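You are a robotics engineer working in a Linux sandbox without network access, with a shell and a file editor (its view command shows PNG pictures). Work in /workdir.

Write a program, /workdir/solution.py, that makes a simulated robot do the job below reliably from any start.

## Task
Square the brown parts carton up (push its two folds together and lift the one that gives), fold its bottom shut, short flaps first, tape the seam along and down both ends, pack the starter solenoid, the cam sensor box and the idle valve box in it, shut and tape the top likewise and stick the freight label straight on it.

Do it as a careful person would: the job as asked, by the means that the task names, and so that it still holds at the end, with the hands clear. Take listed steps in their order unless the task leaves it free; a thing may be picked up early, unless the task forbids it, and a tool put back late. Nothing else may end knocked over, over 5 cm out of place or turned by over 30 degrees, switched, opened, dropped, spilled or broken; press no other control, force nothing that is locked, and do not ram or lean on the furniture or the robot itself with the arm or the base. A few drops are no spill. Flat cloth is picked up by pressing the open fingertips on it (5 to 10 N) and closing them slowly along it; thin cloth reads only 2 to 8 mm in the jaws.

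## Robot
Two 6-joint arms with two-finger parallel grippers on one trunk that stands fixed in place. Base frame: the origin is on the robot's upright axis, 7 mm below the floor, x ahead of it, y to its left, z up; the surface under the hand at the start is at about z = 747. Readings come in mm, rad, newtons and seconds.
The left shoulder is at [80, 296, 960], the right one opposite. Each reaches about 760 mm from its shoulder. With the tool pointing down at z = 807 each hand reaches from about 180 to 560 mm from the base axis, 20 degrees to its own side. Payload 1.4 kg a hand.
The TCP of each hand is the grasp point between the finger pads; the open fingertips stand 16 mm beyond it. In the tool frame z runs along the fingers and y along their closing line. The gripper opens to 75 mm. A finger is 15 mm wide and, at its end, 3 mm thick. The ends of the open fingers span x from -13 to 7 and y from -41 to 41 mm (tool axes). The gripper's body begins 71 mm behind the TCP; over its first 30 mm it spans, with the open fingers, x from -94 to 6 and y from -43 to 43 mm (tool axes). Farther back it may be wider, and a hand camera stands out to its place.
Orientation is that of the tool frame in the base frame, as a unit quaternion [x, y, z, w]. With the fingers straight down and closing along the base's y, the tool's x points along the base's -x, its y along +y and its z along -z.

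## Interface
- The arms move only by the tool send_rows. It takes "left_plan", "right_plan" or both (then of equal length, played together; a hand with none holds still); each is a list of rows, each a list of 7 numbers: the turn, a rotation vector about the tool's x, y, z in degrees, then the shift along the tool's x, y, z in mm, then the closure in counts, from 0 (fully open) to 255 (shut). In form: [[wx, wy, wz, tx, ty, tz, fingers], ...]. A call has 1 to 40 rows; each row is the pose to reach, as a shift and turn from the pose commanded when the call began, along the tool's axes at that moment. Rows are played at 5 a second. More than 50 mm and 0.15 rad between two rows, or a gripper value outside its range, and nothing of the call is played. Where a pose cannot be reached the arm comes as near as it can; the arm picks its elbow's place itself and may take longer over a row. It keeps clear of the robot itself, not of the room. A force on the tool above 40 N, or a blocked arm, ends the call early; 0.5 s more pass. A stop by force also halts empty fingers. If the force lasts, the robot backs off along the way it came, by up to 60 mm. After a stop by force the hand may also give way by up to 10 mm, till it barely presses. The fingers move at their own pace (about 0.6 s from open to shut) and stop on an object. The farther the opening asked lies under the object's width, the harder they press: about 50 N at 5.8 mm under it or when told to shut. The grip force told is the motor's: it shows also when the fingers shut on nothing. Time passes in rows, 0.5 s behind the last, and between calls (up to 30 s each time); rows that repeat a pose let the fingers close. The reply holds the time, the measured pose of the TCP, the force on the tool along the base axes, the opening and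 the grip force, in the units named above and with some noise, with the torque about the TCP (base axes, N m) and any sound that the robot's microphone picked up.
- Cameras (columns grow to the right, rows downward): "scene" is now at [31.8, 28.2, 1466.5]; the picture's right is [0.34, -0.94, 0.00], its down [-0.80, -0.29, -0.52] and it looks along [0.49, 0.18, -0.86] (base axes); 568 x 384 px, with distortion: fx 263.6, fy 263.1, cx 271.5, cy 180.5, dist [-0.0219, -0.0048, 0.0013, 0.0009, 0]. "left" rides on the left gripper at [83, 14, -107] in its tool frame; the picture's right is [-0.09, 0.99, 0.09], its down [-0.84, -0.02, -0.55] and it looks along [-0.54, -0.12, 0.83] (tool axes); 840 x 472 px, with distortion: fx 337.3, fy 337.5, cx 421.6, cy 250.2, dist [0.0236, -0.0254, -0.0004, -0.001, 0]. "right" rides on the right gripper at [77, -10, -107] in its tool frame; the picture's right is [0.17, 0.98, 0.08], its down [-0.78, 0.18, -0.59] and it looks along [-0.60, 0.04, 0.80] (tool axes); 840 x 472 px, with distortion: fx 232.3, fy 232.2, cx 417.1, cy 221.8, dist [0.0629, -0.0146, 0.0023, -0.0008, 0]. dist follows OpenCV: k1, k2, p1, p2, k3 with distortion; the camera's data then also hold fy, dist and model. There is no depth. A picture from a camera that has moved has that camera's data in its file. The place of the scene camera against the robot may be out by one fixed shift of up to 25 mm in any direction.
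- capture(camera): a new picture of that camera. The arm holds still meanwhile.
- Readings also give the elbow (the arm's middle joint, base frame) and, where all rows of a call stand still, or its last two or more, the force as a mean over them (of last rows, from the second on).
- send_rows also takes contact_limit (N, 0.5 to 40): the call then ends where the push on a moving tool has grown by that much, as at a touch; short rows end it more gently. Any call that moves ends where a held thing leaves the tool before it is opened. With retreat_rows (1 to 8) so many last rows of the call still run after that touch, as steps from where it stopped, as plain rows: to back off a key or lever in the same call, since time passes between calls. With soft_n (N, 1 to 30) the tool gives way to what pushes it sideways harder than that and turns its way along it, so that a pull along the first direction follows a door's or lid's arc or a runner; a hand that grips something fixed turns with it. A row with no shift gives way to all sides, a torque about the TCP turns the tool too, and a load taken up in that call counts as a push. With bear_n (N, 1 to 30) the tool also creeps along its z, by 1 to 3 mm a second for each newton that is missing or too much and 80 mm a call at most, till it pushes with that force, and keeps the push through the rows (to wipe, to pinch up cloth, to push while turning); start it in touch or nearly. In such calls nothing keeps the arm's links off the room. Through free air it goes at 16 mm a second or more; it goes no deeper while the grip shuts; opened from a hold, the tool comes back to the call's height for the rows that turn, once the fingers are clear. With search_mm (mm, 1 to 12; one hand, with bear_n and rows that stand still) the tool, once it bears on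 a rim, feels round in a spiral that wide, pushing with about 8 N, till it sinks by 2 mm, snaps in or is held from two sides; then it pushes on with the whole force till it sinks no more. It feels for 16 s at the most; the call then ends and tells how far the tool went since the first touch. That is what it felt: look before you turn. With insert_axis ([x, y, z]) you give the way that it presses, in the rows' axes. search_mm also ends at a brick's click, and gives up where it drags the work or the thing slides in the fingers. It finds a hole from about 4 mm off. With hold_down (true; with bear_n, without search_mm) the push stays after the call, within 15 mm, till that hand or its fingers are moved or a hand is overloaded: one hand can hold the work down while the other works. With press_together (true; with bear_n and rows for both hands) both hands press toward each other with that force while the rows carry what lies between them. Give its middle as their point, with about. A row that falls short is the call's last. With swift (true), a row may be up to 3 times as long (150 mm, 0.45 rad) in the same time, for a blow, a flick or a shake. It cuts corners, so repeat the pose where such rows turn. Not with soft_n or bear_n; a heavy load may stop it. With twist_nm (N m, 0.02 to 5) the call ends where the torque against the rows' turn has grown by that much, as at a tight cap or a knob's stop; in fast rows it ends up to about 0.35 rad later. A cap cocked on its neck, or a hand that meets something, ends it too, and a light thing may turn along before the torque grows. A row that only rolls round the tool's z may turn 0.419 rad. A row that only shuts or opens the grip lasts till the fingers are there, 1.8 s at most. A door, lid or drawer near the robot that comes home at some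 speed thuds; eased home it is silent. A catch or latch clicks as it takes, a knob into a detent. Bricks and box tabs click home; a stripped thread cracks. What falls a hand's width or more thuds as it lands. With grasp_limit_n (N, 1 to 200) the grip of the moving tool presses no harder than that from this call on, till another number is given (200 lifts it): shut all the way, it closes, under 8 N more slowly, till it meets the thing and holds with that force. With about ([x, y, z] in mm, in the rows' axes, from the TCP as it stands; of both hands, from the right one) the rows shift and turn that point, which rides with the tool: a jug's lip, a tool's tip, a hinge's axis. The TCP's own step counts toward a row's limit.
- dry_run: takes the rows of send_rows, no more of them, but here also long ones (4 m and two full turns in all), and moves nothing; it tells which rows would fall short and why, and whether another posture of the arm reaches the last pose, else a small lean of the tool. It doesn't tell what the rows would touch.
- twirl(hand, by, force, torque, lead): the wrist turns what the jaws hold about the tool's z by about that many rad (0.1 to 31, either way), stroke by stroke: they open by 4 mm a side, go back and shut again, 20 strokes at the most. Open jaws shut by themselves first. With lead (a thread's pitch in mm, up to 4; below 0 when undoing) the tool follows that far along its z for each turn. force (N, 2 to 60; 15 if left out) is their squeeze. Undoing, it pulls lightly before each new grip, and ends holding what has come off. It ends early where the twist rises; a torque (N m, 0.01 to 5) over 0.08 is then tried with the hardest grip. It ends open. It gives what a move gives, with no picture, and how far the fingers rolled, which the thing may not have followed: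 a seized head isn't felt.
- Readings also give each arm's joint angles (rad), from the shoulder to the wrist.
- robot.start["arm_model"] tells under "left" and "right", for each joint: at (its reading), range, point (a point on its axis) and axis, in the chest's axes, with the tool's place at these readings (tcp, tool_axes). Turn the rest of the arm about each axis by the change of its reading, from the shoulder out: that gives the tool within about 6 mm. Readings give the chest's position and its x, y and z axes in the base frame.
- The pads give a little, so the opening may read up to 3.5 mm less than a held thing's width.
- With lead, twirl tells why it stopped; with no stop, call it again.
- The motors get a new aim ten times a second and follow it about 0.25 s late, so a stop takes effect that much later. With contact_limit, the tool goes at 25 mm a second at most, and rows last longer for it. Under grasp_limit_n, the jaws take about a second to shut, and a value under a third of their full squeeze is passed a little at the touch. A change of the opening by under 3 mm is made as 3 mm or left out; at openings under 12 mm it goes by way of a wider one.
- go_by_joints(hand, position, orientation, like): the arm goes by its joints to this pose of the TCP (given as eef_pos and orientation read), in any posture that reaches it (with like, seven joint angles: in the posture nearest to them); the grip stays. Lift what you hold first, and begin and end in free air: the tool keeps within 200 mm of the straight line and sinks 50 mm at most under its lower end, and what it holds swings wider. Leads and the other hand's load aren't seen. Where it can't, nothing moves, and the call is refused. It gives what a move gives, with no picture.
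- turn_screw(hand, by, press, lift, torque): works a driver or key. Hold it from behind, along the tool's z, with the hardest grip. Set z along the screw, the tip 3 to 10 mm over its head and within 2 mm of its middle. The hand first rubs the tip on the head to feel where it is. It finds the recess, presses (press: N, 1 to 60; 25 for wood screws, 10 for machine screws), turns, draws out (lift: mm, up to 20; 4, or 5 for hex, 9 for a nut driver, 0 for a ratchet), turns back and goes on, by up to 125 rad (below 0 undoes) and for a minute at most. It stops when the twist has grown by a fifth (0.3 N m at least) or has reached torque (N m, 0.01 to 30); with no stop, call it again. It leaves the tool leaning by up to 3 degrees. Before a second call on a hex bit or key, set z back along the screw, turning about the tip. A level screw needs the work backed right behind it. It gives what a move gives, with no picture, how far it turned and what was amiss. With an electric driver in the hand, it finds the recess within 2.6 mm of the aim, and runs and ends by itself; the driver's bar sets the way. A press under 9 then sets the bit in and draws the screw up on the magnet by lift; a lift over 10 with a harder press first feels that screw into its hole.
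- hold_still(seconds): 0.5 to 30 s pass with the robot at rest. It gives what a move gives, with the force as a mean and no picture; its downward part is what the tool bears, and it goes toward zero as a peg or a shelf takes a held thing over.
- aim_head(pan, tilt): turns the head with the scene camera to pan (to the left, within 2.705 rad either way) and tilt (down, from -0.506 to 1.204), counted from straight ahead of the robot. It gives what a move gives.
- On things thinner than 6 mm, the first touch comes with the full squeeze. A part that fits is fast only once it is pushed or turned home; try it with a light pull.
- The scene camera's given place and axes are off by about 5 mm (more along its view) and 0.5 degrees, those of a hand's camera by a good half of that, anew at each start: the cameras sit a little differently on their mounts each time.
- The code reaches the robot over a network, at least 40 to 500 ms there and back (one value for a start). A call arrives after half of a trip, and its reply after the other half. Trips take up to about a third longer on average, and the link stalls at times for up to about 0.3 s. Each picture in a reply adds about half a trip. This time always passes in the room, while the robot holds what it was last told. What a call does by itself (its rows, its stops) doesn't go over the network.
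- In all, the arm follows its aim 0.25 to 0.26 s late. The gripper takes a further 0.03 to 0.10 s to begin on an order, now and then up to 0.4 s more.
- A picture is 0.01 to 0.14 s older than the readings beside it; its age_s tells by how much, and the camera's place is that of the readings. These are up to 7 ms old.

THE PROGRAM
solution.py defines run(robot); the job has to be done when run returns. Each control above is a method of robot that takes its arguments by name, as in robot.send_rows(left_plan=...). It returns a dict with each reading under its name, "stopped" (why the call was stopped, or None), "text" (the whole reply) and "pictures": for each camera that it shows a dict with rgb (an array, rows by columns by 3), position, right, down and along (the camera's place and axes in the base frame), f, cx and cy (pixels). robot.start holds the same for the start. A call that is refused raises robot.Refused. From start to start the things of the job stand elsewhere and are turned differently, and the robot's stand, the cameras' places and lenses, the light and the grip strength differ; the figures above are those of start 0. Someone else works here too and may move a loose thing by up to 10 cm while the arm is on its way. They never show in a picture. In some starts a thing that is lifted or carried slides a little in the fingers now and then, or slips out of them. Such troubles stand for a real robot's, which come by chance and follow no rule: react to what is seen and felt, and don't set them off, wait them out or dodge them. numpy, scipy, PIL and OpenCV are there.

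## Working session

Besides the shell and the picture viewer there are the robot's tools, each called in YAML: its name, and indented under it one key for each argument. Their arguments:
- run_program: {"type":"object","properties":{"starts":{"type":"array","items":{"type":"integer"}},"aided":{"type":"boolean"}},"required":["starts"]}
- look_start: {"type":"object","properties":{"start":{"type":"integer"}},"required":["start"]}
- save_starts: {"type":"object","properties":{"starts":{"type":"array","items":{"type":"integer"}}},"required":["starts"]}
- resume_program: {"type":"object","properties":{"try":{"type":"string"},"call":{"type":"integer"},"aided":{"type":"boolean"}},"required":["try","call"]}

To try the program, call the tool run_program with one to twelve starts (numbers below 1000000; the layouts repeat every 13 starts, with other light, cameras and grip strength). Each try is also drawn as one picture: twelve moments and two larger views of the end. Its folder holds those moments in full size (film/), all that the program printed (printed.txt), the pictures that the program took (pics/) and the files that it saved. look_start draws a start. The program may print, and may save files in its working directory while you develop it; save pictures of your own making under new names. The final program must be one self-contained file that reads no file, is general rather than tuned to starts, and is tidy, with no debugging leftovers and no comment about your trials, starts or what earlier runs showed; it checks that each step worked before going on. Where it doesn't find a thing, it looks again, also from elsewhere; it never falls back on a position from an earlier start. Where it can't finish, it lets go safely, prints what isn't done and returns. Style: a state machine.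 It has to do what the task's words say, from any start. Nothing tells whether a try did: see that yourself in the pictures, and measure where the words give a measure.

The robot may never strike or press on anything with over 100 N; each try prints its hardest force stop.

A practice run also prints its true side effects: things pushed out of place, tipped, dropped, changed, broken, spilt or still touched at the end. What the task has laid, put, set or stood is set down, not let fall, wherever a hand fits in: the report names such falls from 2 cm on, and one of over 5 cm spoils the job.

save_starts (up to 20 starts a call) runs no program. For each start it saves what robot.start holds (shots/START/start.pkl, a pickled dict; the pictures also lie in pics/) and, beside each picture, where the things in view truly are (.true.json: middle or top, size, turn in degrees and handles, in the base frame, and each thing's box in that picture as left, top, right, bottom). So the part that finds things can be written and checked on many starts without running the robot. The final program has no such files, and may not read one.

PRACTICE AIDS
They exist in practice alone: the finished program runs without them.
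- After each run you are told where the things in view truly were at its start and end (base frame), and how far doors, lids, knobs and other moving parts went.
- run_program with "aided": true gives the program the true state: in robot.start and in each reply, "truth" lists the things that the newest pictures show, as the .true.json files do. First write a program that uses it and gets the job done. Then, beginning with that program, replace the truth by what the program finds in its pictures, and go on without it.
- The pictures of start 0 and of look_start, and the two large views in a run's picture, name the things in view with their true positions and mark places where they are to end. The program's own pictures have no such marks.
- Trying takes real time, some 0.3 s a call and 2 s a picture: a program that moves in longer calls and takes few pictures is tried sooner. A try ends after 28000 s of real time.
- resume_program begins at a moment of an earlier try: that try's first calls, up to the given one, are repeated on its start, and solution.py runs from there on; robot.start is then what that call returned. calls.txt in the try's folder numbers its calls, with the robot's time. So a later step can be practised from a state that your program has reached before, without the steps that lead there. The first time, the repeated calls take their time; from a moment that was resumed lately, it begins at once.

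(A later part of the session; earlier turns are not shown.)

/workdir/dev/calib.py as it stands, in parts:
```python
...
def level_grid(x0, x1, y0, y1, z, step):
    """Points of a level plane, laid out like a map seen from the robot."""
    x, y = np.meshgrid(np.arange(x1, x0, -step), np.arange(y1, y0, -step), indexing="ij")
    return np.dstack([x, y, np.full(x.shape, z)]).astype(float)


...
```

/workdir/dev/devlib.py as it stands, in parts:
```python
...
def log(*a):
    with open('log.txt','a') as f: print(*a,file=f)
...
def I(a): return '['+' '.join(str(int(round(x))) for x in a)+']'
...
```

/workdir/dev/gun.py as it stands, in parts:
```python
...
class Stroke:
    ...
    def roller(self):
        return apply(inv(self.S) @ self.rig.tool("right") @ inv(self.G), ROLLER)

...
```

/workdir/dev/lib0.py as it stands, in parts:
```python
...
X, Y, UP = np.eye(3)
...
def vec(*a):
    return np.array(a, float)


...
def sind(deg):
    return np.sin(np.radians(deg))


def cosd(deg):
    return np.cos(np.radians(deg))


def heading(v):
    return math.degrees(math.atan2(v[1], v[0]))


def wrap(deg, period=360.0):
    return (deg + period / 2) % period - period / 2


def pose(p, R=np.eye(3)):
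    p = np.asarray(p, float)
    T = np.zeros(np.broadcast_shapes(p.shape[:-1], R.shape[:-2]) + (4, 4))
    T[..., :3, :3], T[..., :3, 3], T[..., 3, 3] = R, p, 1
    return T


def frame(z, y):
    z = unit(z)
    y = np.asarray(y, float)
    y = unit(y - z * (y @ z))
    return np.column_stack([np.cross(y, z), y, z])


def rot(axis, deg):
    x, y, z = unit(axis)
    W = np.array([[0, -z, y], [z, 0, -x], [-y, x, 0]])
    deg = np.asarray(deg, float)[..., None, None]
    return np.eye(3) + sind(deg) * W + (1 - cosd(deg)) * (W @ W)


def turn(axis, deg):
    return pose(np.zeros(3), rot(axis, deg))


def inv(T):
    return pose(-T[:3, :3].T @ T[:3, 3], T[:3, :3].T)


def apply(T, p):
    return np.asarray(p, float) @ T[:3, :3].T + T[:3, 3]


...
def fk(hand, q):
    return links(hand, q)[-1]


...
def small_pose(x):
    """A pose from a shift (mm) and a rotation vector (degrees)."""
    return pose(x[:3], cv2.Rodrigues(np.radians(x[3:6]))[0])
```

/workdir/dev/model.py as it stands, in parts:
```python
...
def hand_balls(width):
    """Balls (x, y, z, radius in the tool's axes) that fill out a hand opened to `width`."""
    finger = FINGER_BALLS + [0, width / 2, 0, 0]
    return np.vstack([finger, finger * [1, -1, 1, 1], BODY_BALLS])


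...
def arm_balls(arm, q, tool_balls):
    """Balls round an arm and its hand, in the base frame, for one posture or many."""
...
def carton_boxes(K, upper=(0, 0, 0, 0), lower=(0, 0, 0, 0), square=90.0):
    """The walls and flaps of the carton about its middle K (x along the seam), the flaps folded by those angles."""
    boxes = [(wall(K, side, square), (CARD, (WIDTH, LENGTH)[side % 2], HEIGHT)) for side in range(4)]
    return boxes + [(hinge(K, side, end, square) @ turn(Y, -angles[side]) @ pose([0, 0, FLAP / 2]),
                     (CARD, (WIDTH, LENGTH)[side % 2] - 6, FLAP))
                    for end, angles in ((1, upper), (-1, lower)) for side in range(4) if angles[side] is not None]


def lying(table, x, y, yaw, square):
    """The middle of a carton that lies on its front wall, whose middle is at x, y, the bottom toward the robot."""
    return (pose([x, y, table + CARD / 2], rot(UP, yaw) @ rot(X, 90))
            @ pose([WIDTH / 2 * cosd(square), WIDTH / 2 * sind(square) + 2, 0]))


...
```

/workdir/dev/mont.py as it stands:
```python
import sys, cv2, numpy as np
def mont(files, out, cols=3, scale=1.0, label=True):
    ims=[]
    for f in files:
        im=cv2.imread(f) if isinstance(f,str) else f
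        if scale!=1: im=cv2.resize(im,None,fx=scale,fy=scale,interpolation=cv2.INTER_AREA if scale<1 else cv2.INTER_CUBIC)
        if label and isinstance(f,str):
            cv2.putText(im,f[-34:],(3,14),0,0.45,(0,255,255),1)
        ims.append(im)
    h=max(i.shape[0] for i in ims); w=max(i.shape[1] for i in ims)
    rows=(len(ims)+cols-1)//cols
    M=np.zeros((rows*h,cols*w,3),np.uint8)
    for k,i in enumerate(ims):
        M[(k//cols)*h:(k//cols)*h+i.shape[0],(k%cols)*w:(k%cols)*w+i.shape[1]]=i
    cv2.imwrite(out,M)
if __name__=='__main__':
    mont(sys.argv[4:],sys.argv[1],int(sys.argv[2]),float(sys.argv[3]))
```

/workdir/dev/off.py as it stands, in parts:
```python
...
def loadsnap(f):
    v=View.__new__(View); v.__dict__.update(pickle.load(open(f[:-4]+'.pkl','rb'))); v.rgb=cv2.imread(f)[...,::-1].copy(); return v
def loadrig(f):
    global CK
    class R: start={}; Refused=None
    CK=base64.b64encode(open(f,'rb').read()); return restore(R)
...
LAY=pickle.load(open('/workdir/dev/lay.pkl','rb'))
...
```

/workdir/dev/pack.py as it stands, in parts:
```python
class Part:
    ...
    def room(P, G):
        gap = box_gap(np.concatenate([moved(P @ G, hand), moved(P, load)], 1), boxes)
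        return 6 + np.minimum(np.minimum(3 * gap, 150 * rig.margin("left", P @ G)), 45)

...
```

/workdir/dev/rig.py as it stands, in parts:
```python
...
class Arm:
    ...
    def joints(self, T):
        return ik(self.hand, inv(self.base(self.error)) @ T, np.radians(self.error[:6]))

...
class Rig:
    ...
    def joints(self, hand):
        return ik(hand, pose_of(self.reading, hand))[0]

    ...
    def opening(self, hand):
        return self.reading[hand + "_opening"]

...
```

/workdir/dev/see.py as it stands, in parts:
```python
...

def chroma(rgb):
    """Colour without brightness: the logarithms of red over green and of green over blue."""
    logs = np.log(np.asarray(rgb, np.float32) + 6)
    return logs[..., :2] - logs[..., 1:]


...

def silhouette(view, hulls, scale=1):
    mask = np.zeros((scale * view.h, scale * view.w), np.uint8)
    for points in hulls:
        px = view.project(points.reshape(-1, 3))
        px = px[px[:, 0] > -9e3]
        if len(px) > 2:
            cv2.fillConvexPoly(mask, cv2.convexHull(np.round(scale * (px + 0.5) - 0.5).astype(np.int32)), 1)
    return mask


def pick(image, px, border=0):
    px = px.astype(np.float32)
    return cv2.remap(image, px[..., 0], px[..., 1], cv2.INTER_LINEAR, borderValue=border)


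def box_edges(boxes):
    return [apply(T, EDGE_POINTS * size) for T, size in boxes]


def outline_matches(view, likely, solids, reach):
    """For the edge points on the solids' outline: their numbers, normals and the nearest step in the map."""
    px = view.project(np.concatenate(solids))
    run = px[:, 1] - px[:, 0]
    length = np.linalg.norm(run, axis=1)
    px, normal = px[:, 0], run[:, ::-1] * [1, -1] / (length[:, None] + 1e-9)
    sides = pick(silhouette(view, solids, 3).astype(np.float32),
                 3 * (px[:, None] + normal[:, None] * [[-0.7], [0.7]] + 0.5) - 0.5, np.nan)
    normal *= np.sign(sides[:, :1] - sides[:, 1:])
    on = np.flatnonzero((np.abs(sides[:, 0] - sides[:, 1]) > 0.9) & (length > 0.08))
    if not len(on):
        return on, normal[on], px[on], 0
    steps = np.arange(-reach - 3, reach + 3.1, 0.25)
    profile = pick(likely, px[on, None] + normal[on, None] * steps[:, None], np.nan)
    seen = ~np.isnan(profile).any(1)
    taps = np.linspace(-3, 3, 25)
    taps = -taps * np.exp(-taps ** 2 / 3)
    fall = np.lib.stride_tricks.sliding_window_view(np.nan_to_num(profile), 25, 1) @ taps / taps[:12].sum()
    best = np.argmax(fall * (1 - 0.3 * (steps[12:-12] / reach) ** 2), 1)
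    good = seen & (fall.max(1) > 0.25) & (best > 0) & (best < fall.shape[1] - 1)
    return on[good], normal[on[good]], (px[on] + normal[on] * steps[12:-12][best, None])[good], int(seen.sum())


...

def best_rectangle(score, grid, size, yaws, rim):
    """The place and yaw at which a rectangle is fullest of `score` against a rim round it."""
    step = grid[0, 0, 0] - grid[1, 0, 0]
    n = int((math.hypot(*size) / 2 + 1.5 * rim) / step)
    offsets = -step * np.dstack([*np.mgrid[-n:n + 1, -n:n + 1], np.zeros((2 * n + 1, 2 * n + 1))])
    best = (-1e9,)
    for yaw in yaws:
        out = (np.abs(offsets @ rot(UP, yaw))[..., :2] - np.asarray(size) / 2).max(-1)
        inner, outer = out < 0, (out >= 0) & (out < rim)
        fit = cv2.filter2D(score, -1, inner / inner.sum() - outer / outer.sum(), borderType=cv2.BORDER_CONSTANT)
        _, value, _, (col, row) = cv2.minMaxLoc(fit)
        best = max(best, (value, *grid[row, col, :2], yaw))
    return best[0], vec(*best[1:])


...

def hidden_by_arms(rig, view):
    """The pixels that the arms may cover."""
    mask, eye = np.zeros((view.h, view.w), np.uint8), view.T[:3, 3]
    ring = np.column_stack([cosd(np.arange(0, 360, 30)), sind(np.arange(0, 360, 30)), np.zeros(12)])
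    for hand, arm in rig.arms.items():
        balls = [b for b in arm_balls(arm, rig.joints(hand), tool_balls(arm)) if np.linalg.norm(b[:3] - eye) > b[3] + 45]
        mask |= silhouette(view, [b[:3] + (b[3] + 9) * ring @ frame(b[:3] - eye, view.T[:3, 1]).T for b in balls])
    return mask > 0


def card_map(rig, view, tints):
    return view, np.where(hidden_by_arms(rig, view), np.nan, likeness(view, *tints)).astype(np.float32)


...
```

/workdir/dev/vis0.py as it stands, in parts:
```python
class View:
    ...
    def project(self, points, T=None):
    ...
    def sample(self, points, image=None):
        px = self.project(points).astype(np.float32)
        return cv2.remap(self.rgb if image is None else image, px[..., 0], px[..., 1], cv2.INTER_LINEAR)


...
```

View /tmp/m.jpg

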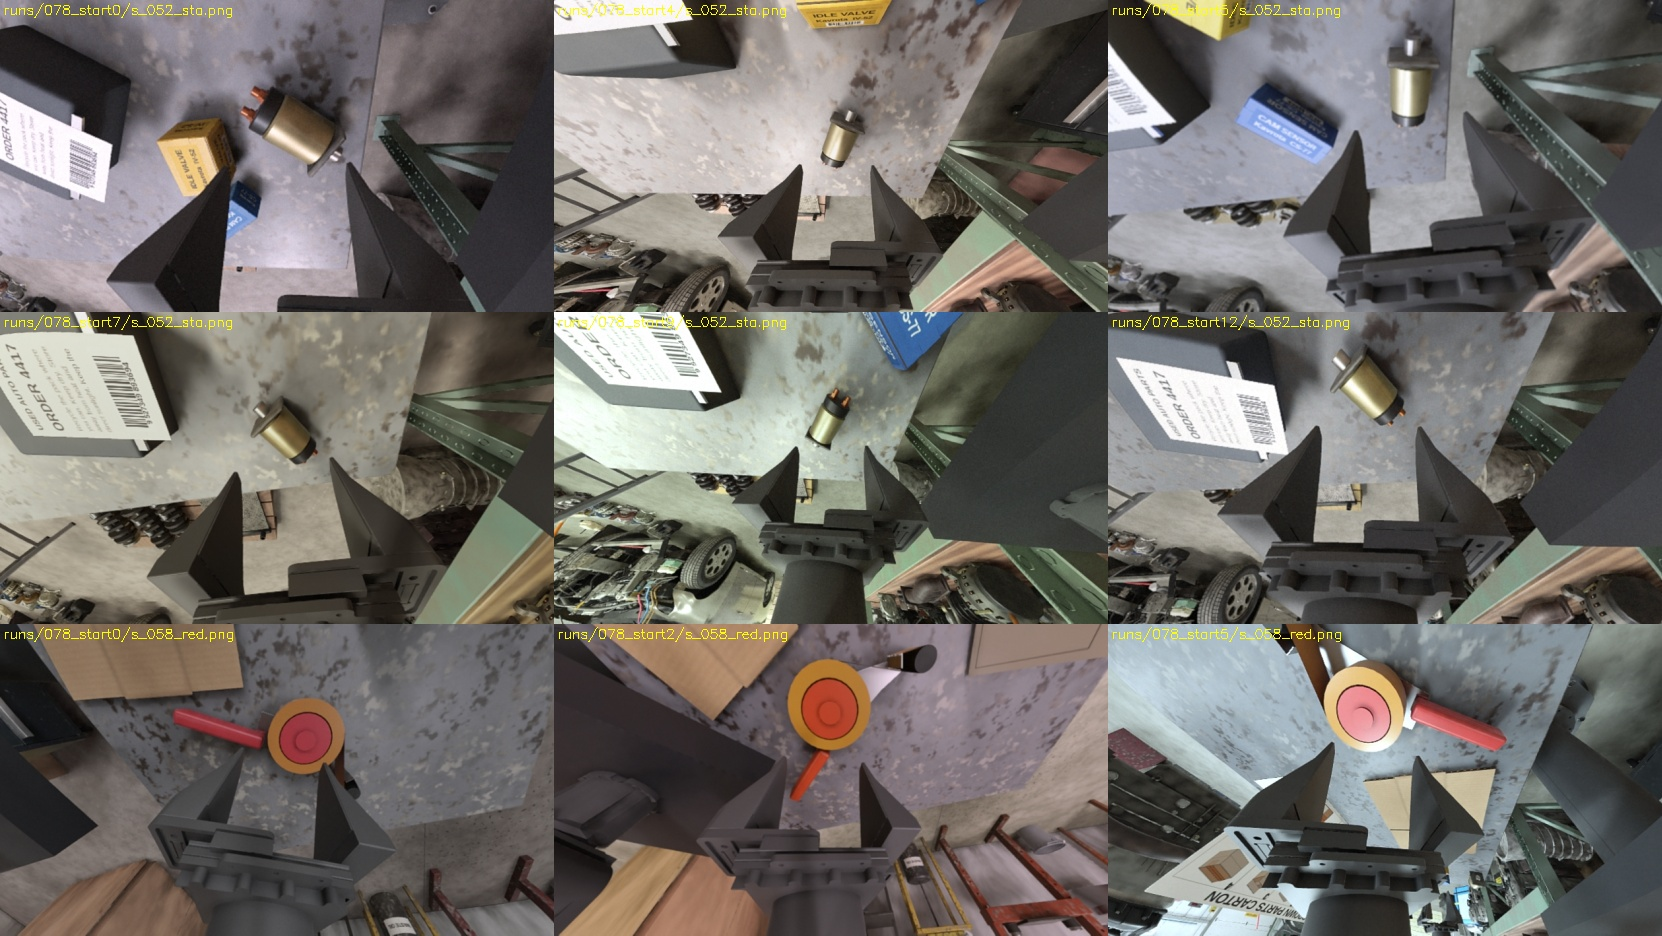

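```bash
cd /workdir; cat > /tmp/a.py <<'E'
exec(open('/workdir/dev/off.py').read())
ims=[]
for s in (0,5,7,12):
    rig,_=loadrig(f'runs/078_start{s}/ck_cal.pkl'); t=rig.robot.truth['starter solenoid']; k=t['size'][0]/98
    v=loadsnap(glob.glob(f'runs/078_start{s}/s_*_sta.png')[0])
    P=pose([t['centre'][0]+7,t['centre'][1],rig.table+23*k],rot(UP,t['yaw']))
    u,w=np.meshgrid(np.arange(-70,70,1/3),np.arange(45,-45,-1/3))
    im=v.sample(apply(P,np.dstack([u*k,w*k,0*u])))[...,::-1].copy()
    for x in range(-60,61,10): cv2.line(im,((x+70)*3,0),((x+70)*3,12 if x%50 else 30),(0,255,255),1)
    for y in range(-40,41,10): cv2.line(im,(0,(45-y)*3),(12,(45-y)*3),(0,255,255),1)
    ims.append(im); print(s,I(apply(inv(P),v.T[:3,3])))
top=np.hstack(ims); ims=[]
for s in (0,2,3,12):
    rig,_=loadrig(f'runs/078_start{s}/ck_cal.pkl'); t=LAY[s]['leaflet']
    v=loadsnap(glob.glob(f'runs/078_start{s}/s_*_m.png')[0])
    P=pose([t['centre'][0]+7,t['centre'][1],rig.table],rot(UP,t['yaw']+90))@pose(-96*X)
    im=cv2.resize(v.rgb[...,::-1],None,fx=2,fy=2,interpolation=cv2.INTER_CUBIC)
    for lean in (15,20,25,30):
        for y in (-210,210):
            for h in (0,265):
                p=v.project(apply(P,[h*np.tan(np.radians(lean)),y,h])); cv2.circle(im,tuple(np.round(p*2+.5).astype(int).tolist()),2,(0,0,255),-1)
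    c=np.round(2*v.project(apply(P,[50,0,130]))).astype(int); im=cv2.copyMakeBorder(im,200,200,220,220,0); ims.append(im[c[1]+50:c[1]+350,c[0]+10:c[0]+430])
cv2.imwrite('/tmp/m.jpg',np.vstack([top,np.hstack(ims)]))
E
python3 /tmp/a.py
```

```text
0 [32 -77 199]
5 [-88 -7 211]
7 [-59 64 206]
12 [-47 64 206]
```

View /tmp/m.jpg

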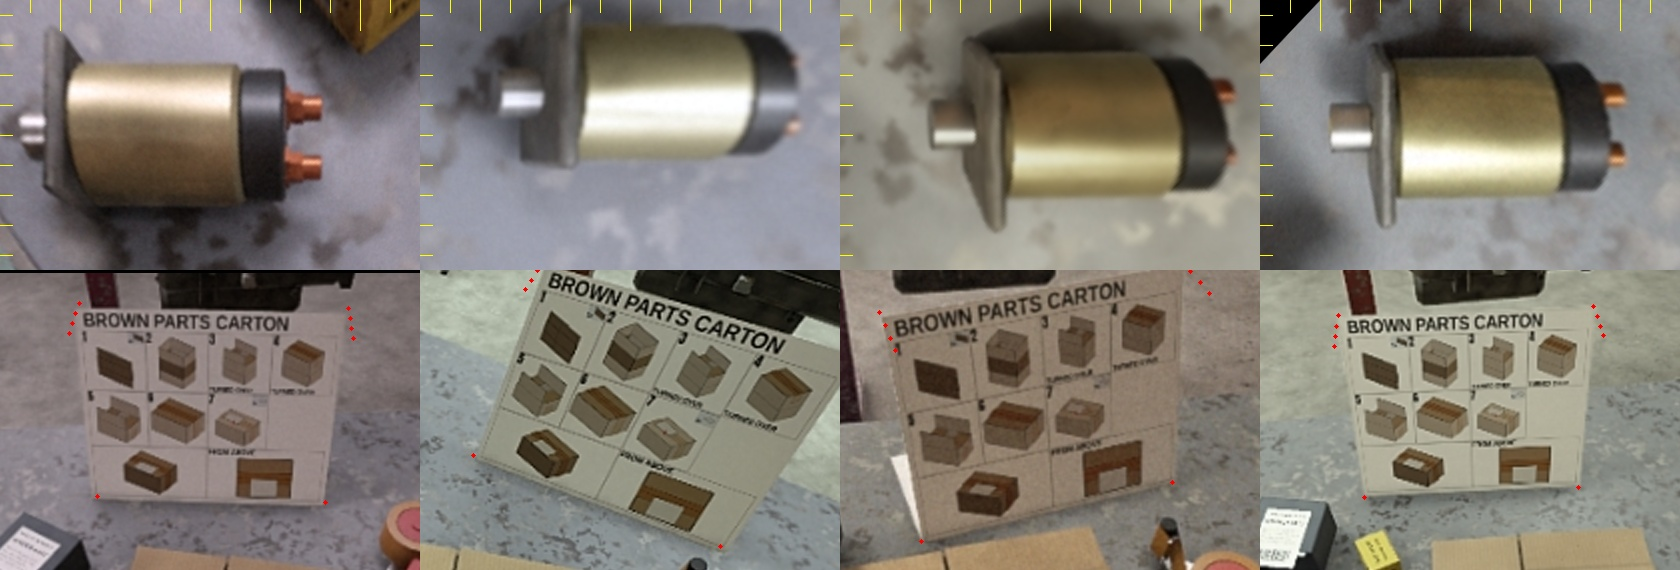

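```bash
cd /workdir; mkdir -p src; for f in lib0 vis0 rig calib model plan; do cp dev/$f.py src/; done
sed -i "s/; log('handiest'.*$//" src/plan.py
python3 - <<'E'
s=open('/workdir/dev/see.py').read()
a=s.index('def best_rectangle'); b=s.index('def hidden_by_arms'); c=s.index('def card_map')
head=s[:a]
head=head[:head.index('def chroma')]+'''def tones(rgb):
    """The logarithms of red over green, of green over blue, and of the brightness."""
    logs = np.log(cv2.GaussianBlur(np.asarray(rgb, np.float32), (0, 0), 0.7) + 6)
    return np.dstack([logs[..., :2] - logs[..., 1:], logs.mean(-1)])


def against_bench(view, table, x, y, reach):
    """The picture's tones less those of the bench round x, y, which is the least warm of the wide surfaces there."""
    found = tones(view.rgb)
    near = pick(found, view.project(level_grid(x - reach, x + reach, y - reach, y + reach, table, reach / 25)), np.nan)
    near = near[~np.isnan(near[..., 0])]
    if len(near) < 50:
        return found - np.median(found, (0, 1))
    warmth = near[:, 0] + near[:, 1]
    return found - np.median(near[np.abs(warmth - np.percentile(warmth, 30)) < 0.15], 0)


def likeness(shades, colour):
    """A map that is 1 where the tones have that colour and falls to 0 at the bench's."""
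    axis = np.asarray(colour) / np.sum(np.square(colour))
    along, aside = shades[..., :2] @ axis, shades[..., :2] @ vec(-axis[1], axis[0])
    return (np.clip(along, 0, 1) * np.clip(2 - 3 * np.abs(aside) / np.maximum(along, 1), 0, 1)).astype(np.float32)


def darkness(shades):
    return np.clip(-1.7 * shades[..., 2] - 0.5, 0, 1)


def bareness(shades):
    return np.clip(2 - 10 * np.linalg.norm(shades[..., :2], axis=-1), 0, 1) * (1 - darkness(shades))


'''+head[head.index('def silhouette'):]
head=head.replace('''def outline_matches''','''def drum_edges(T, radius, length):
    """Edge points of a cylinder along the z axis of T."""
    def at(angle, s):
        return radius * cosd(angle), radius * sind(angle), s * length
    rims = [[at(a, s), at(a + 3, s)] for a in range(0, 360, 15) for s in (-0.5, 0.5)]
    sides = [[at(a, s), at(a, s + 0.03)] for a in range(0, 360, 20) for s in np.linspace(-0.4, 0.4, 6)]
    return apply(T, np.array(rims + sides))


def outline_matches''')
new='''def patch(x, y, z, length, width, step=14.0):
    """Points that fill a level rectangle."""
    return np.array([[x + u, y + v, z] for u in np.linspace(-length / 2, length / 2, 1 + round(length / step))
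                     for v in np.linspace(-width / 2, width / 2, 1 + round(width / step))])


def rim(x, y, z, length, width, step=20.0):
    points = patch(x, y, z, length, width, step)
    return points[(np.abs(points[:, 0] - x) > length / 2 - 1) | (np.abs(points[:, 1] - y) > width / 2 - 1)]


def search(view, table, area, yaws, marks):
    """The best score that marks (a map, a weight, level points) collect in an area, and the x, y and yaw of it."""
    step, best = 4.0, (-1e9,)
    pad = 2 + int(max(np.linalg.norm(points[:, :2], axis=1).max() for _, _, points in marks) / step)
    grid = level_grid(*(np.array(area) + pad * step * vec(-1, 1, -1, 1)), table, step)
    layers = [weight / len(points) * cv2.GaussianBlur(view.sample(grid + points[0, 2] * UP, image), (0, 0), 0.8)
              for image, weight, points in marks]
    for yaw in yaws:
        total = sum(layer[pad - i:-pad - i, pad - j:-pad - j] for layer, (_, _, points) in zip(layers, marks)
                    for i, j, _ in np.round(points @ rot(UP, yaw).T / step).astype(int))
        _, value, _, (col, row) = cv2.minMaxLoc(total)
        best = max(best, (value, *grid[pad + row, pad + col, :2], yaw))
    return best[0], vec(*best[1:])


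'''
hid='''def hidden_by_arms(rig, view):
    """The pixels that the arms may cover."""
    mask, eye = np.zeros((view.h, view.w), np.uint8), view.T[:3, 3]
    ring = np.column_stack([cosd(np.arange(0, 360, 30)), sind(np.arange(0, 360, 30)), np.zeros(12)])
    for hand, arm in rig.arms.items():
        balls = arm_balls(arm, rig.joints(hand), hand_balls(rig.opening(hand)))
        away = np.linalg.norm(balls[:, :3] - eye, axis=1)
        mask |= silhouette(view, [b[:3] + (b[3] + 3 + d / 100) * ring @ frame(b[:3] - eye, view.T[:3, 1]).T
                                  for b, d in zip(balls, away) if d > b[3] + 75])
    return mask > 0
'''
open('/workdir/src/see.py','w').write(head+new+hid)
E
cat > src/find.py <<'E'
BROWN, RED, BLUE, YELLOW, BRASS = (0.2, 0.3), (0.5, 0.03), (-0.22, -0.27), (0.17, 0.65), (0.08, 0.25)
GUN_WEIGHT, GUN_MIDDLE = 4.4, vec(22, -5, -3)
ROLLER, ROLLER_RADIUS = vec(149, -51, 0), 12.5
LABEL, FEEDER, OVERHANG = vec(114, 76, 0.4), vec(118, 120, 75), 24.0


class Thing:
    """Something on the bench: its pose P, `level` above the bench, and its scale against the nominal size.

    Each kind tells its colour, its solids of that colour, the marks that find it and the boxes that it fills."""
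    area, yaws, least, stretch = (190, 760, -140, 520), range(0, 360, 10), 0.8, 1e-3

    def __init__(self, name, colour, level):
        self.name, self.colour, self.level, self.P, self.scale = name, colour, level, None, 1.0

    def paint(self, shades):
        return likeness(shades, self.colour)

    def map_in(self, rig, view):
        shades = against_bench(view, rig.table, *self.P[:2, 3], 170)
        return view, np.where(hidden_by_arms(rig, view), np.nan, self.paint(shades)).astype(np.float32)

    def locate(self, rig, view, shades, hidden):
        """Looks for the thing all over the bench, but not at the hidden pixels. False if it is not there."""
        maps = [np.where(hidden, blank, image).astype(np.float32)
                for image, blank in ((self.paint(shades), 0), (darkness(shades), 0), (bareness(shades), 0.7))]
        score, (x, y, yaw) = search(view, rig.table, self.area, self.yaws, self.marks(*maps))
        if score < self.least:
            return False
        self.P = pose([x, y, rig.table + self.scale * self.level], rot(UP, yaw))
        self.sight = view, np.where(hidden, np.nan, maps[0])
        self.fit(rig, [self.sight], 0.3, (4, 2.5, 2))
        rig.room[self.name] = self.boxes(self.P)
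        return True

    def fit(self, rig, maps, least, reaches=(14, 8, 4, 2.5)):
        """Sets the thing where the maps show its outline, if at least that share of the outline fits."""
        def placed(x):
            scale = 1 + x[3]
            return pose([*(self.P[:2, 3] + x[:2]), rig.table + scale * self.level], rot(UP, x[2]) @ self.P[:3, :3]), scale

        def shape(x):
            P, scale = placed(x)
            return [apply(P, scale * solid) for solid in self.solids]

        fits = [fit_outline(maps, shape, vec(0, 0, yaw, 0), (10, 10, 12, self.stretch), reaches) for yaw in self.turns]
        x, share = max(fits, key=lambda fit: fit[1], default=(None, 0))
        if share >= least:
            self.P, self.scale = placed(x)
        return share >= least


class Part(Thing):
    """A thing to pack, with the squeeze that it takes, about what it weighs and how deep it is gripped."""
    stretch, turns = 0.04, (0, -25, 25, 55, 90, -55)

    def __init__(self, name, colour, size, squeeze, weight, bite):
        super().__init__(name, colour, size[2] / 2)
        self.nominal, self.squeeze, self.weight, self.bite = vec(*size), squeeze, weight, bite
        self.solids = box_edges([(np.eye(4), self.nominal)])

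    @property
    def size(self):
        return self.scale * self.nominal

    def marks(self, own, dark, bare):
        length, width, height = self.nominal
        around = rim(0, 0, height / 2, length + 50, width + 50)
        return [(own, 1, patch(0, 0, height / 2, length - 10, width - 10)), (own, -0.5, around), (bare, 0.5, around)]

    def boxes(self, P):
        return [(P, self.size)]

    def balls(self):
        return outline_balls(self.boxes(np.eye(4)), 0.0)

    def grasp(self, along, tilt):
        return pose(np.multiply.outer(along, X) + (self.size[2] / 2 - self.bite) * UP, rot(Y, tilt) @ frame(-UP, -Y))


class Solenoid(Part):
    """A brass can with a black cap."""
    turns = (0, -15, 15)

    def __init__(self):
        super().__init__("starter solenoid", BRASS, (98, 46, 46), 30, 4.5, 18)
        self.solids = [drum_edges(turn(Y, 90), 23, 52)]

    def marks(self, own, dark, bare):
        around = rim(0, 0, 23, 130, 84)
        return [(own, 1, patch(0, 0, 23, 40, 36, 10)), (dark, 0.4, patch(33, 0, 23, 0, 30, 8)),
                (dark, 0.15, patch(-32, 0, 23, 0, 44, 11)), (own, -0.3, around), (bare, 0.6, around)]


class Gun(Thing):
    """The tape gun on its side, x pointing from its handle to its roller."""
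    area, yaws, turns = (130, 730, -680, -260), range(-120, 121, 5), (0,)
    balls = np.array([[x, -16, 0, 17] for x in range(-135, -20, 22)]
                     + [[43.5 + 30 * cosd(a), 10.5 + 30 * sind(a), 0, 28] for a in range(0, 360, 45)]
                     + [[105, -30, 0, 22], [*ROLLER, ROLLER_RADIUS]], float)

    def __init__(self):
        super().__init__("gun", RED, 29.0)
        self.solids = [drum_edges(pose([43.5, 10.5, 25]), 37, 0.1), *box_edges([(pose([-86, -16, 0]), (124, 24, 30))])]

    def marks(self, own, dark, bare):
        return [(own, 0.7, patch(43.5, 10.5, 25, 44, 44)), (own, 0.7, patch(-85, -16, 8, 110, 0, 10)),
                (own, -0.4, rim(-95, -16, 8, 140, 60))]

    def boxes(self, P):
        return [(P @ pose([-82, -16, 0]), (134, 24, 40)), (P @ pose([43.5, 10.5, -2]), (109, 109, 54)),
                (P @ pose([125, -35, -2]), (74, 58, 54))]


class Feeder(Thing):
    """The dark feeder; P is the middle of the white label on it, x pointing away from the label's free end."""
    area, yaws, turns, least = (350, 860, -200, 520), range(-90, 91, 5), (0,), 0.6

    def __init__(self):
        super().__init__("feeder", None, FEEDER[2] + 1)
        self.solids = box_edges([(np.eye(4), LABEL)])

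    def paint(self, shades):
        return np.clip(shades[..., 2] + 0.45, 0, 1)

    def marks(self, own, dark, bare):
        margin = np.vstack([patch(30, 50, 75, 90, 0), patch(30, -50, 75, 90, 0), patch(71, 0, 75, 0, 70)])
        return [(own, 0.8, patch(0, 0, 76, 104, 64)), (own, -0.8, margin), (dark, 0.4, margin),
                (bare, 0.3, rim(26, 0, 40, 200, 190, 40))]

    def boxes(self, P):
        return [(P @ pose([OVERHANG + (FEEDER[0] - LABEL[0]) / 2, 0, -1 - FEEDER[2] / 2]), FEEDER)]


class Leaflet(Thing):
    """The leaning board, known by its rows of brown drawings; P is the middle of its front foot."""
    area, yaws, turns, least = (450, 900, -600, 120), range(-51, 40, 3), (), 0.35

    def __init__(self):
        super().__init__("leaflet", (0.3, 0.45), 0.0)

    def marks(self, own, dark, bare):
        marks = []
        for z, drawings, gaps in ((45, (-125, -85, 85, 125), (-185, -25, 25, 185)), (122, (-53, 53, 158), (-158, 0, 108)),
                                  (195, (-158, -53, 53, 158), (-105, 0, 105))):
            marks += [(own, sign / 3, np.array([[0.36 * z, y, z] for y in ys])) for sign, ys in ((1, drawings), (-1, gaps))]
        return marks + [(own, -0.3, patch(1, 0, 3, 0, 380, 40)), (bare, 0.3, patch(-12, 0, 0, 0, 380, 40))]

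    def boxes(self, P):
        return [(P @ turn(Y, 20) @ pose([20, 0, 141]), (40, 420, 282))]


def new_parts():
    """The parts, in the order in which they are packed."""
    return [Solenoid(), Part("cam sensor box", BLUE, (100, 45, 40), 12, 1.2, 11),
            Part("idle valve box", YELLOW, (75, 55, 50), 12, 1.5, 9)]
E
cat >> src/model.py <<'E'


def outline_balls(boxes, radius=4.0):
    points = np.concatenate(box_edges(boxes))[::4, 0]
    return np.column_stack([points, np.full(len(points), radius)])
E
cat > /tmp/pre.py <<'E'
import os,json,glob,sys,time
for _f in 'src/lib0 src/vis0 src/rig src/calib src/model src/plan src/see src/find dev/devlib'.split(): exec(compile(open(f'/workdir/{_f}.py').read(),f'/workdir/{_f}.py','exec'))
exec(open('/workdir/dev/off.py').read().split('import json,glob,sys,os,time')[1])
E
cat > /tmp/a.py <<'E'
exec(open('/tmp/pre.py').read())
_s=search; SC=[]
def search(*a):
    r=_s(*a); SC.append(r[0]); return r
_f=fit_outline; SH=[]
def fit_outline(*a):
    r=_f(*a); SH.append(r[1]); return r
ims=[]
for s in [0,1,2,3,4,5,6,7,9,10,11,12]:
    rig,_=loadrig(f'runs/078_start{s}/ck_cal.pkl'); T=LAY[s]
    v=loadsnap(glob.glob(f'runs/078_start{s}/s_*_m.png')[0]); t0=time.time()
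    shades=against_bench(v,rig.table,500,-100,300); t=T['carton']
    hid=hidden_by_arms(rig,v)|(silhouette(v,box_edges(carton_boxes(lying(rig.table,t['centre'][0]+7,t['centre'][1],t['yaw'],2),square=2)))>0)
    out=[]; sol=[]
    for th,k,dy in zip(new_parts()+[Gun(),Feeder(),Leaflet()],['starter solenoid','cam sensor box','idle valve box','red tape gun','freight label','leaflet'],[0,0,0,0,90,90]):
        SH.clear(); ok=th.locate(rig,v,shades,hid)
        if not ok or k not in T: out.append(f'{k[:3]} {ok} {SC[-1]:.2f}'); continue
        t=T[k]; c=vec(*t['centre'])-(96*rot(UP,t['yaw']+90)@X if k=='leaflet' else 0)
        out.append(f"{k[:3]}{I([*(th.P[:2,3]-c[:2]),wrap(heading(th.P[:3,0])-t['yaw']-dy,180 if 'box' in k else 360)]+([100*(th.size[0]/t['size'][0]-1)] if isinstance(th,Part) else []))}{SC[-1]:.2f}/{max(SH+[0]):.1f}")
    print(s,*out,round(time.time()-t0,1))
E
python3 /tmp/a.py
```

```text
0 sta[-10 1 -27 -5]1.85/0.7 cam[-5 6 0 -2]1.12/1.0 idl[-4 8 -1 -3]1.19/1.0 red[-9 9 1]1.32/0.8 fre[-6 6 -1]0.88/0.9 lea[22 11 -7]0.75/0.0 0.4
1 sta[-37 290 -175 4]1.90/0.6 cam[4 3 0 0]1.27/0.9 idl[6 4 2 2]1.19/1.0 red[10 -3 0]1.25/0.8 fre[-15 6 -87]0.90/0.3 lea[38 6 -6]0.75/0.0 0.4
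2 sta[-8 8 -4 3]1.95/0.9 cam[-6 3 3 0]1.26/0.9 idl[-8 4 -1 -2]1.31/0.9 red False 0.77 fre[-7 2 -1]0.83/1.0 lea[15 -7 -9]0.67/0.0 0.3
3 sta[151 165 -47 6]1.80/0.5 cam[2 -1 1 0]1.32/0.9 idl[1 -3 0 -2]1.25/0.9 red[7 -9 -4]1.27/0.5 fre[-18 18 -89]0.93/0.4 lea[25 -1 -5]0.64/0.0 0.3
4 sta[-7 -162 123 -4]1.75/0.2 cam[0 3 2 -2]1.35/0.9 idl[0 1 0 -1]1.22/1.0 red[2 -5 0]1.31/0.5 fre[-24 17 -90]0.80/0.4 lea[27 3 -6]0.76/0.0 0.3
5 sta[127 -114 139 38]1.82/0.8 cam[-4 7 3 -1]1.12/0.9 idl[-1 8 -3 4]1.14/1.0 red[1 1 -1]1.24/0.6 fre[-25 8 -89]0.88/0.3 lea[28 7 -4]0.73/0.0 0.4
6 sta[-117 22 24 25]1.83/0.5 cam[-6 0 1 -1]1.30/1.0 idl[-8 -2 -4 -2]1.20/1.0 red[-12 -3 1]1.29/0.9 fre[-29 16 -91]0.95/0.4 lea True 0.70 0.3
7 sta[-10 -3 -5 1]1.91/0.9 cam[2 3 3 1]1.32/0.9 idl[-1 4 0 -3]1.40/1.0 red[4 -5 1]1.16/0.5 fre[-20 24 -85]0.85/0.3 lea[26 6 -6]0.70/0.0 0.3
9 sta[-11 169 -59 10]1.89/0.6 cam[10 -3 2 -2]1.27/0.9 idl[13 -2 2 -2]1.21/0.9 red[9 -9 -1]1.29/0.8 fre[-7 17 -89]0.88/0.4 lea[42 -8 -4]0.71/0.0 0.4
10 sta[-13 -2 -171 1]1.85/1.0 cam[-14 -2 -3 0]1.32/0.9 idl[-14 -1 -1 -3]1.33/1.0 red[-13 -6 0]1.28/0.8 fre[-31 -2 -88]0.92/0.2 lea[15 2 -6]0.74/0.0 0.3
11 sta[56 123 -16 8]1.96/0.9 cam[-1 4 0 0]1.21/0.9 idl[-2 4 -3 -1]1.09/0.9 red[-7 -1 -1]1.06/1.0 fre[-27 -4 -87]0.83/0.4 lea[25 2 -6]0.73/0.0 0.3
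12 sta[115 -155 69 29]1.90/0.8 cam[5 -1 1 0]1.36/1.0 idl[5 0 4 0]1.25/1.0 red[2 -2 1]1.31/0.8 fre[-13 2 -79]0.92/0.3 lea[31 3 -7]0.72/0.0 0.3
```

```bash
cd /workdir; cat > /tmp/b.py <<'E'
exec(open('/tmp/pre.py').read())
rows=[[],[],[],[]]
for s in [0,1,3,5,7,9,10,12]:
    rig,_=loadrig(f'runs/078_start{s}/ck_cal.pkl'); T=LAY[s]
    v=loadsnap(glob.glob(f'runs/078_start{s}/s_*_m.png')[0]); sh=against_bench(v,rig.table,500,-100,300)
    b=new_parts()[1]; b.locate(rig,v,sh,hidden_by_arms(rig,v)); off=b.P[:2,3]-T['cam sensor box']['centre'][:2]
    for r,(k,z,R,dy) in enumerate((('starter solenoid',23,70,0),('freight label',76,105,90))):
        t=T[k]; P=pose([*(t['centre'][:2]+off),rig.table+z],rot(UP,t['yaw']+dy))
        u,w=np.meshgrid(np.linspace(-R,R,210),np.linspace(R,-R,210))
        rows[r].append(v.sample(apply(P,np.dstack([u,w,0*u])))[...,::-1])
        if r==0: print(s,np.round(100*np.array([v.sample(apply(P,patch(x,0,0,l,30,5))[None],sh.astype(np.float32))[0].mean(0) for x,l in ((0,36),(33,4),(-32,0))])).astype(int).tolist(),end=' ')
        else: print(np.round(100*np.array([v.sample(apply(P,p)[None],sh.astype(np.float32))[0].mean(0)[2] for p in (patch(0,0,0,100,60),patch(30,50,0,80,0),patch(30,-50,0,80,0),patch(71,0,0,0,70))])))
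    t=T['leaflet']; P=pose([*(t['centre'][:2]+off),rig.table],rot(UP,t['yaw']+90))@pose(-96*X)@turn(Y,20)
    u,w=np.meshgrid(np.linspace(262,-262,210),np.linspace(325,-50,150))
    rows[2].append(v.sample(apply(P,np.dstack([0*u,u,w])))[...,::-1])
cv2.imwrite('/tmp/m.jpg',np.vstack([np.hstack(r) for r in rows[:3]]))
E
python3 /tmp/b.py
```

```text
0 [[10, 32, -25], [6, 11, -109], [5, 13, -51]] [ 54. -16. -22. -19.]
1 [[2, 15, 15], [2, 12, 10], [8, 12, -94]] [45. -4. -8. -5.]
3 [[8, 21, -6], [16, 7, -101], [8, 19, -27]] [ 66.  -8. -10.  -6.]
5 [[5, 22, -4], [4, 15, -66], [3, 10, -74]] [51.  2. -1. -0.]
7 [[9, 28, -26], [11, 11, -111], [2, 2, -38]] [ 33. -19. -23. -17.]
9 [[4, 15, -30], [34, 20, -152], [3, 16, -15]] [ 39. -24. -28. -24.]
10 [[7, 30, -17], [10, 14, -85], [4, 4, -94]] [ 40. -22. -27. -24.]
12 [[5, 22, 1], [6, 6, -78], [2, 8, -29]] [ 52.  -6. -10.  -6.]
```

View /tmp/m.jpg

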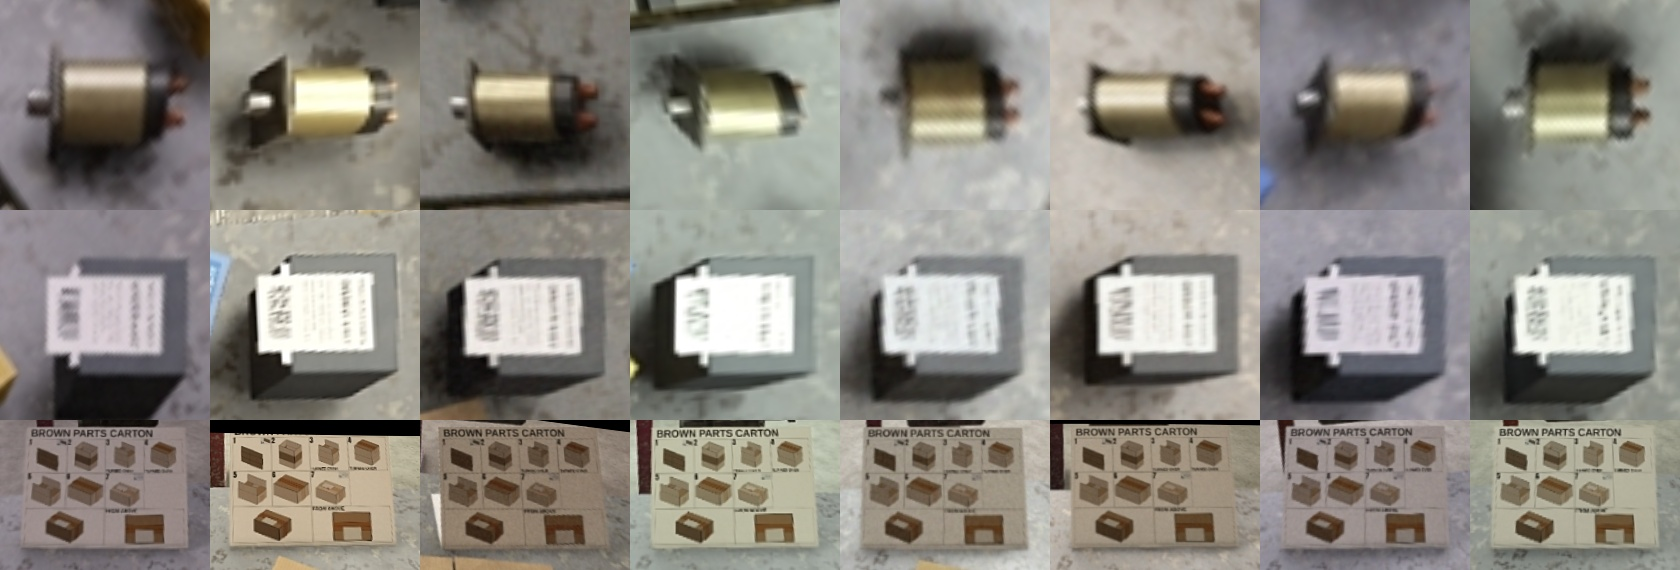

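```bash
cd /workdir; cat > /tmp/b.py <<'E'
exec(open('/tmp/pre.py').read())
for s in [0,7]:
    rig,_=loadrig(f'runs/078_start{s}/ck_cal.pkl'); T=LAY[s]
    v=loadsnap(glob.glob(f'runs/078_start{s}/s_*_m.png')[0]); sh=against_bench(v,rig.table,500,-100,300)
    b=new_parts()[1]; b.locate(rig,v,sh,hidden_by_arms(rig,v)); off=b.P[:2,3]-T['cam sensor box']['centre'][:2]
    t=T['freight label']; P=pose([*(t['centre'][:2]+off),rig.table+76],rot(UP,t['yaw']+90))
    p=apply(P,[[30,y,0] for y in range(20,90,6)])[None]
    print(v.sample(p)[0,:,1],I(100*v.sample(p,sh.astype(np.float32))[0,:,2]))
print(patch(30,50,0,80,0)[:2],patch(71,0,0,0,70)[:2])
E
python3 /tmp/b.py
```

```text
[153 169 163 158  94  93 115 136 133 131 132 133] [40 44 43 30 -8 -14 3 18 18 18 18 18]
[222 191 211 216 135 130 137 180 180 174 183 193] [32 24 29 25 -9 -17 -10 10 13 11 14 18]
[[-10.   50.    0. ]
 [  3.3  50.    0. ]] [[ 71. -35.   0.]
 [ 71. -21.   0.]]
```

```bash
cd /workdir; python3 - <<'E'
s=open('src/find.py').read()
s=s.replace("return np.clip(shades[..., 2] + 0.45, 0, 1)","return np.clip(1.4 * shades[..., 2] + 0.2, 0, 1)")
s=s.replace('''        return [(own, 0.8, patch(0, 0, 76, 104, 64)), (own, -0.8, margin), (dark, 0.4, margin),
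                (bare, 0.3, rim(26, 0, 40, 200, 190, 40))]''','''        return [(own * bare, 1, patch(0, 0, 76, 104, 64)), (own, -1, margin)]''')
s=s.replace("range(-90, 91, 5), (0,), 0.6","range(-70, 71, 5), (0,), 0.3")
s=s.replace('''        super().__init__("leaflet", (0.3, 0.45), 0.0)
''','''        super().__init__("leaflet", None, 0.0)

    def paint(self, shades):
        return np.clip(shades @ vec(0.7, 0.7, -0.7), 0, 1.5).astype(np.float32)
''')
a=s.index("        for z, drawings, gaps"); b=s.index("    def boxes(self, P):\n        return [(P @ turn(Y, 20)")
s=s[:a]+'''        for z, drawings, gaps in ((52, (-125, -68, 85, 125), (-165, -28, 45, 168)), (136, (-45, 52, 150), (-143, 2, 104, 192)),
                                  (211, (-143, -45, 52, 150), (-93, 3, 102))):
            marks += [(own, sign / 3, np.array([[0.36 * z, y, z] for y in ys])) for sign, ys in ((1, drawings), (-1, gaps))]
        return marks + [(own, 0.2, patch(4, 0, 10, 0, 380, 40)), (own, -0.2, patch(-10, 0, 0, 0, 380, 40))]

'''+s[b:]
s=s.replace("range(-51, 40, 3), (), 0.35","range(-51, 40, 3), (), 0.25")
s=s.replace("area, yaws, turns = (130, 730, -680, -260), range(-120, 121, 5), (0,)","area, yaws, turns, least = (130, 730, -680, -260), range(-120, 121, 5), (0,), 0.6")
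open('src/find.py','w').write(s)
s=open('/tmp/a.py').read()
s=s.replace("zip(new_parts()+[Gun(),Feeder(),Leaflet()],['starter solenoid','cam sensor box','idle valve box','red tape gun','freight label','leaflet'],[0,0,0,0,90,90])","zip([Leaflet(),Gun(),Feeder()]+new_parts()[::-1],['leaflet','red tape gun','freight label','idle valve box','cam sensor box','starter solenoid'],[90,0,90,0,0,0])")
s=s.replace("ok=th.locate(rig,v,shades,hid)","ok=th.locate(rig,v,shades,hid)\n        if ok: hid=hid|(silhouette(v,box_edges([(B,np.add(z,5)) for B,z in th.boxes(th.P)]))>0)")
s=s.replace("    print(s,*out","""        if isinstance(th,(Part,Gun)):
            f=glob.glob(f'runs/078_start{s}/s_*_{k[:3]}.png')
            if f:
                hv=loadsnap(f[0]); h='left' if isinstance(th,Part) else 'right'; a=rig.arms[h]; Tt=hv.T@inv(small_pose(a.error[12:]))@inv(a.mount); Tr=fk(h,a.joints(Tt)[0]); keep=dict(rig.reading)
                rig.reading.update({h+'_eef_pos':Tr[:3,3],h+'_orientation':Rot.from_matrix(Tr[:3,:3]).as_quat()}); P0=th.P; SH.clear(); m=th.map_in(rig,hv)
                th.fit(rig,[th.sight,m],0.0); rig.reading=keep
                out[-1]+=f">{I([*(th.P-P0)[:2,3],wrap(heading(th.P[:3,0])-t['yaw'],180)]+([100*(th.size[0]/t['size'][0]-1)] if isinstance(th,Part) else []))}{max(SH):.1f}"
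                im=hv.rgb[...,::-1].copy(); im[np.isnan(m[1])]//=2
                for p in hv.project(np.concatenate([apply(th.P,th.scale*x) for x in th.solids])[:,0]): cv2.circle(im,tuple(np.round(p).astype(int).tolist()),0,(0,255,0),-1)
                c=np.round(hv.project(th.P[:3,3])).astype(int); R=int(hv.K[0,0]*(70 if h=='left' else 140)/np.linalg.norm(hv.T[:3,3]-th.P[:3,3])); im=cv2.copyMakeBorder(im,R,R,R,R,0); ims.append(cv2.resize(im[c[1]:c[1]+2*R,c[0]:c[0]+2*R],(140,140),interpolation=cv2.INTER_AREA))
            else: ims.append(np.zeros((140,140,3),np.uint8))
    print(s,*out""")
s+="cv2.imwrite('/tmp/m.jpg',np.hstack([np.vstack(ims[i:i+4]) for i in range(0,len(ims)-3,4)]))\n"
open('/tmp/a.py','w').write(s)
E
python3 /tmp/a.py
```

```text
0 lea[-10 -9 5]0.72/0.0 red[-9 9 1]1.32/0.8>[0 0 1]0.7 fre[-6 7 0]0.89/1.0 idl[-4 8 -2 -3]1.20/1.0>[0 0 1 0]0.9 cam[-5 6 1 -1]1.17/1.0>[1 2 0 -2]0.9 sta[-7 2 24 -7]1.88/0.7>[1 8 0 -5]0.8 0.8
1 lea[6 6 3]0.80/0.0 red[10 -3 0]1.25/0.8>[-1 0 0]0.7 fre[5 5 1]0.68/1.0 idl[6 4 2 2]1.19/1.0>[2 1 1 1]0.8 cam[4 3 0 0]1.26/0.9>[1 1 0 1]1.0 sta[-37 290 -175 4]1.90/0.6>[0 0 3 5]0.5 0.8
2 lea[-9 -3 0]0.84/0.0 red[5 -21 -2]0.77/0.2>[-19 20 0]0.6 fre[-7 3 0]0.86/1.0 idl[-8 4 -1 -2]1.31/0.9>[0 2 0 1]0.9 cam[-6 3 3 0]1.26/0.9>[-4 0 0 -2]0.9 sta[-8 8 -4 3]1.95/0.9>[-2 0 -1 5]0.8 0.8
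3 lea[1 -1 1]0.81/0.0 red[7 -9 -4]1.27/0.5>[-8 1 1]0.8 fre[1 -2 0]0.88/1.0 idl[1 -3 0 -2]1.25/0.9>[1 1 -1 -2]0.9 cam[3 -1 4 -1]1.32/0.9>[0 -1 0 0]0.9 sta[2 5 -2 0]1.74/1.0>[0 0 0 -4]0.9 0.8
4 lea[-9 -1 0]0.80/0.0 red[2 -5 0]1.31/0.5>[-4 5 1]0.4 fre[-2 1 0]0.70/1.0 idl[0 1 0 -1]1.22/1.0>[0 0 0 -1]0.8 cam[0 3 2 -2]1.39/0.9>[-1 0 2 -1]0.8 sta[2 6 177 -5]1.64/0.8>[-1 0 -1 -9]0.8 0.8
5 lea[-4 3 2]0.71/0.0 red[1 1 -1]1.24/0.6>[-7 7 0]0.7 fre[-4 7 0]0.69/1.0 idl[-2 7 -2 2]1.19/1.0>[0 0 -1 1]0.8 cam[-4 7 3 -2]1.11/0.9>[-1 0 0 -1]0.9 sta[23 200 98 6]1.80/0.6>[0 0 -83 6]0.4 0.8
6 lea True 0.58 red[-12 -3 1]1.29/0.9>[-1 2 1]0.8 fre[-8 -1 0]0.73/1.0 idl[-8 -2 -4 -2]1.20/1.0>[-2 1 -1 0]0.9 cam[-6 0 1 -1]1.30/1.0>[0 1 0 2]1.0 sta[-129 354 -6 2]1.76/0.6>[-1 1 -7 4]0.6 0.8
7 lea[-2 2 0]0.80/0.0 red[4 -5 1]1.16/0.5>[-7 4 1]0.9 fre[-1 5 0]0.63/1.0 idl[-1 4 0 -3]1.40/1.0>[0 0 0 -1]1.0 cam[4 5 9 0]1.33/0.9>[-4 -2 0 0]0.8 sta[-10 -3 -5 1]1.91/0.9>[9 10 1 -4]0.6 0.8
9 lea[14 -8 2]0.80/0.0 red[9 -9 -1]1.29/0.8>[-2 2 0]0.7 fre[12 -2 1]0.71/1.0 idl[13 -2 2 -2]1.21/0.9>[-1 -1 -1 0]0.8 cam[10 -2 1 -2]1.28/0.9>[1 0 0 -1]0.9 sta[-11 169 -59 10]1.89/0.6>[-1 0 -60 12]0.3 0.8
10 lea[-13 -10 3]0.80/0.0 red[-13 -6 0]1.28/0.8>[-4 8 1]0.8 fre[-15 -1 0]0.72/1.0 idl[-14 -1 -1 -3]1.33/1.0>[0 0 -1 -3]0.5 cam[-14 -1 -3 0]1.32/0.9>[-2 0 0 -1]0.9 sta[-13 -2 -171 1]1.85/1.0>[-4 2 2 1]0.9 0.8
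11 lea[-11 -6 3]0.73/0.0 red[-7 -1 -1]1.06/1.0>[-1 -1 0]0.7 fre[-2 3 0]0.69/1.0 idl[-2 4 -3 -1]1.09/0.9>[0 2 1 0]0.9 cam[0 5 -1 0]1.26/0.9>[-3 -4 1 1]0.8 sta[24 290 -53 -8]1.88/0.6>[0 0 -55 -8]0.5 0.8
12 lea[3 -13 5]0.67/0.0 red[2 -2 1]1.31/0.8>[-4 3 1]0.7 fre[4 0 0]0.78/1.0 idl[5 0 4 0]1.25/1.0>[0 1 1 1]1.0 cam[5 -1 1 0]1.36/1.0>[-1 0 1 0]0.9 sta[-88 192 53 2]1.85/0.7>[0 0 52 2]0.6 0.8
```

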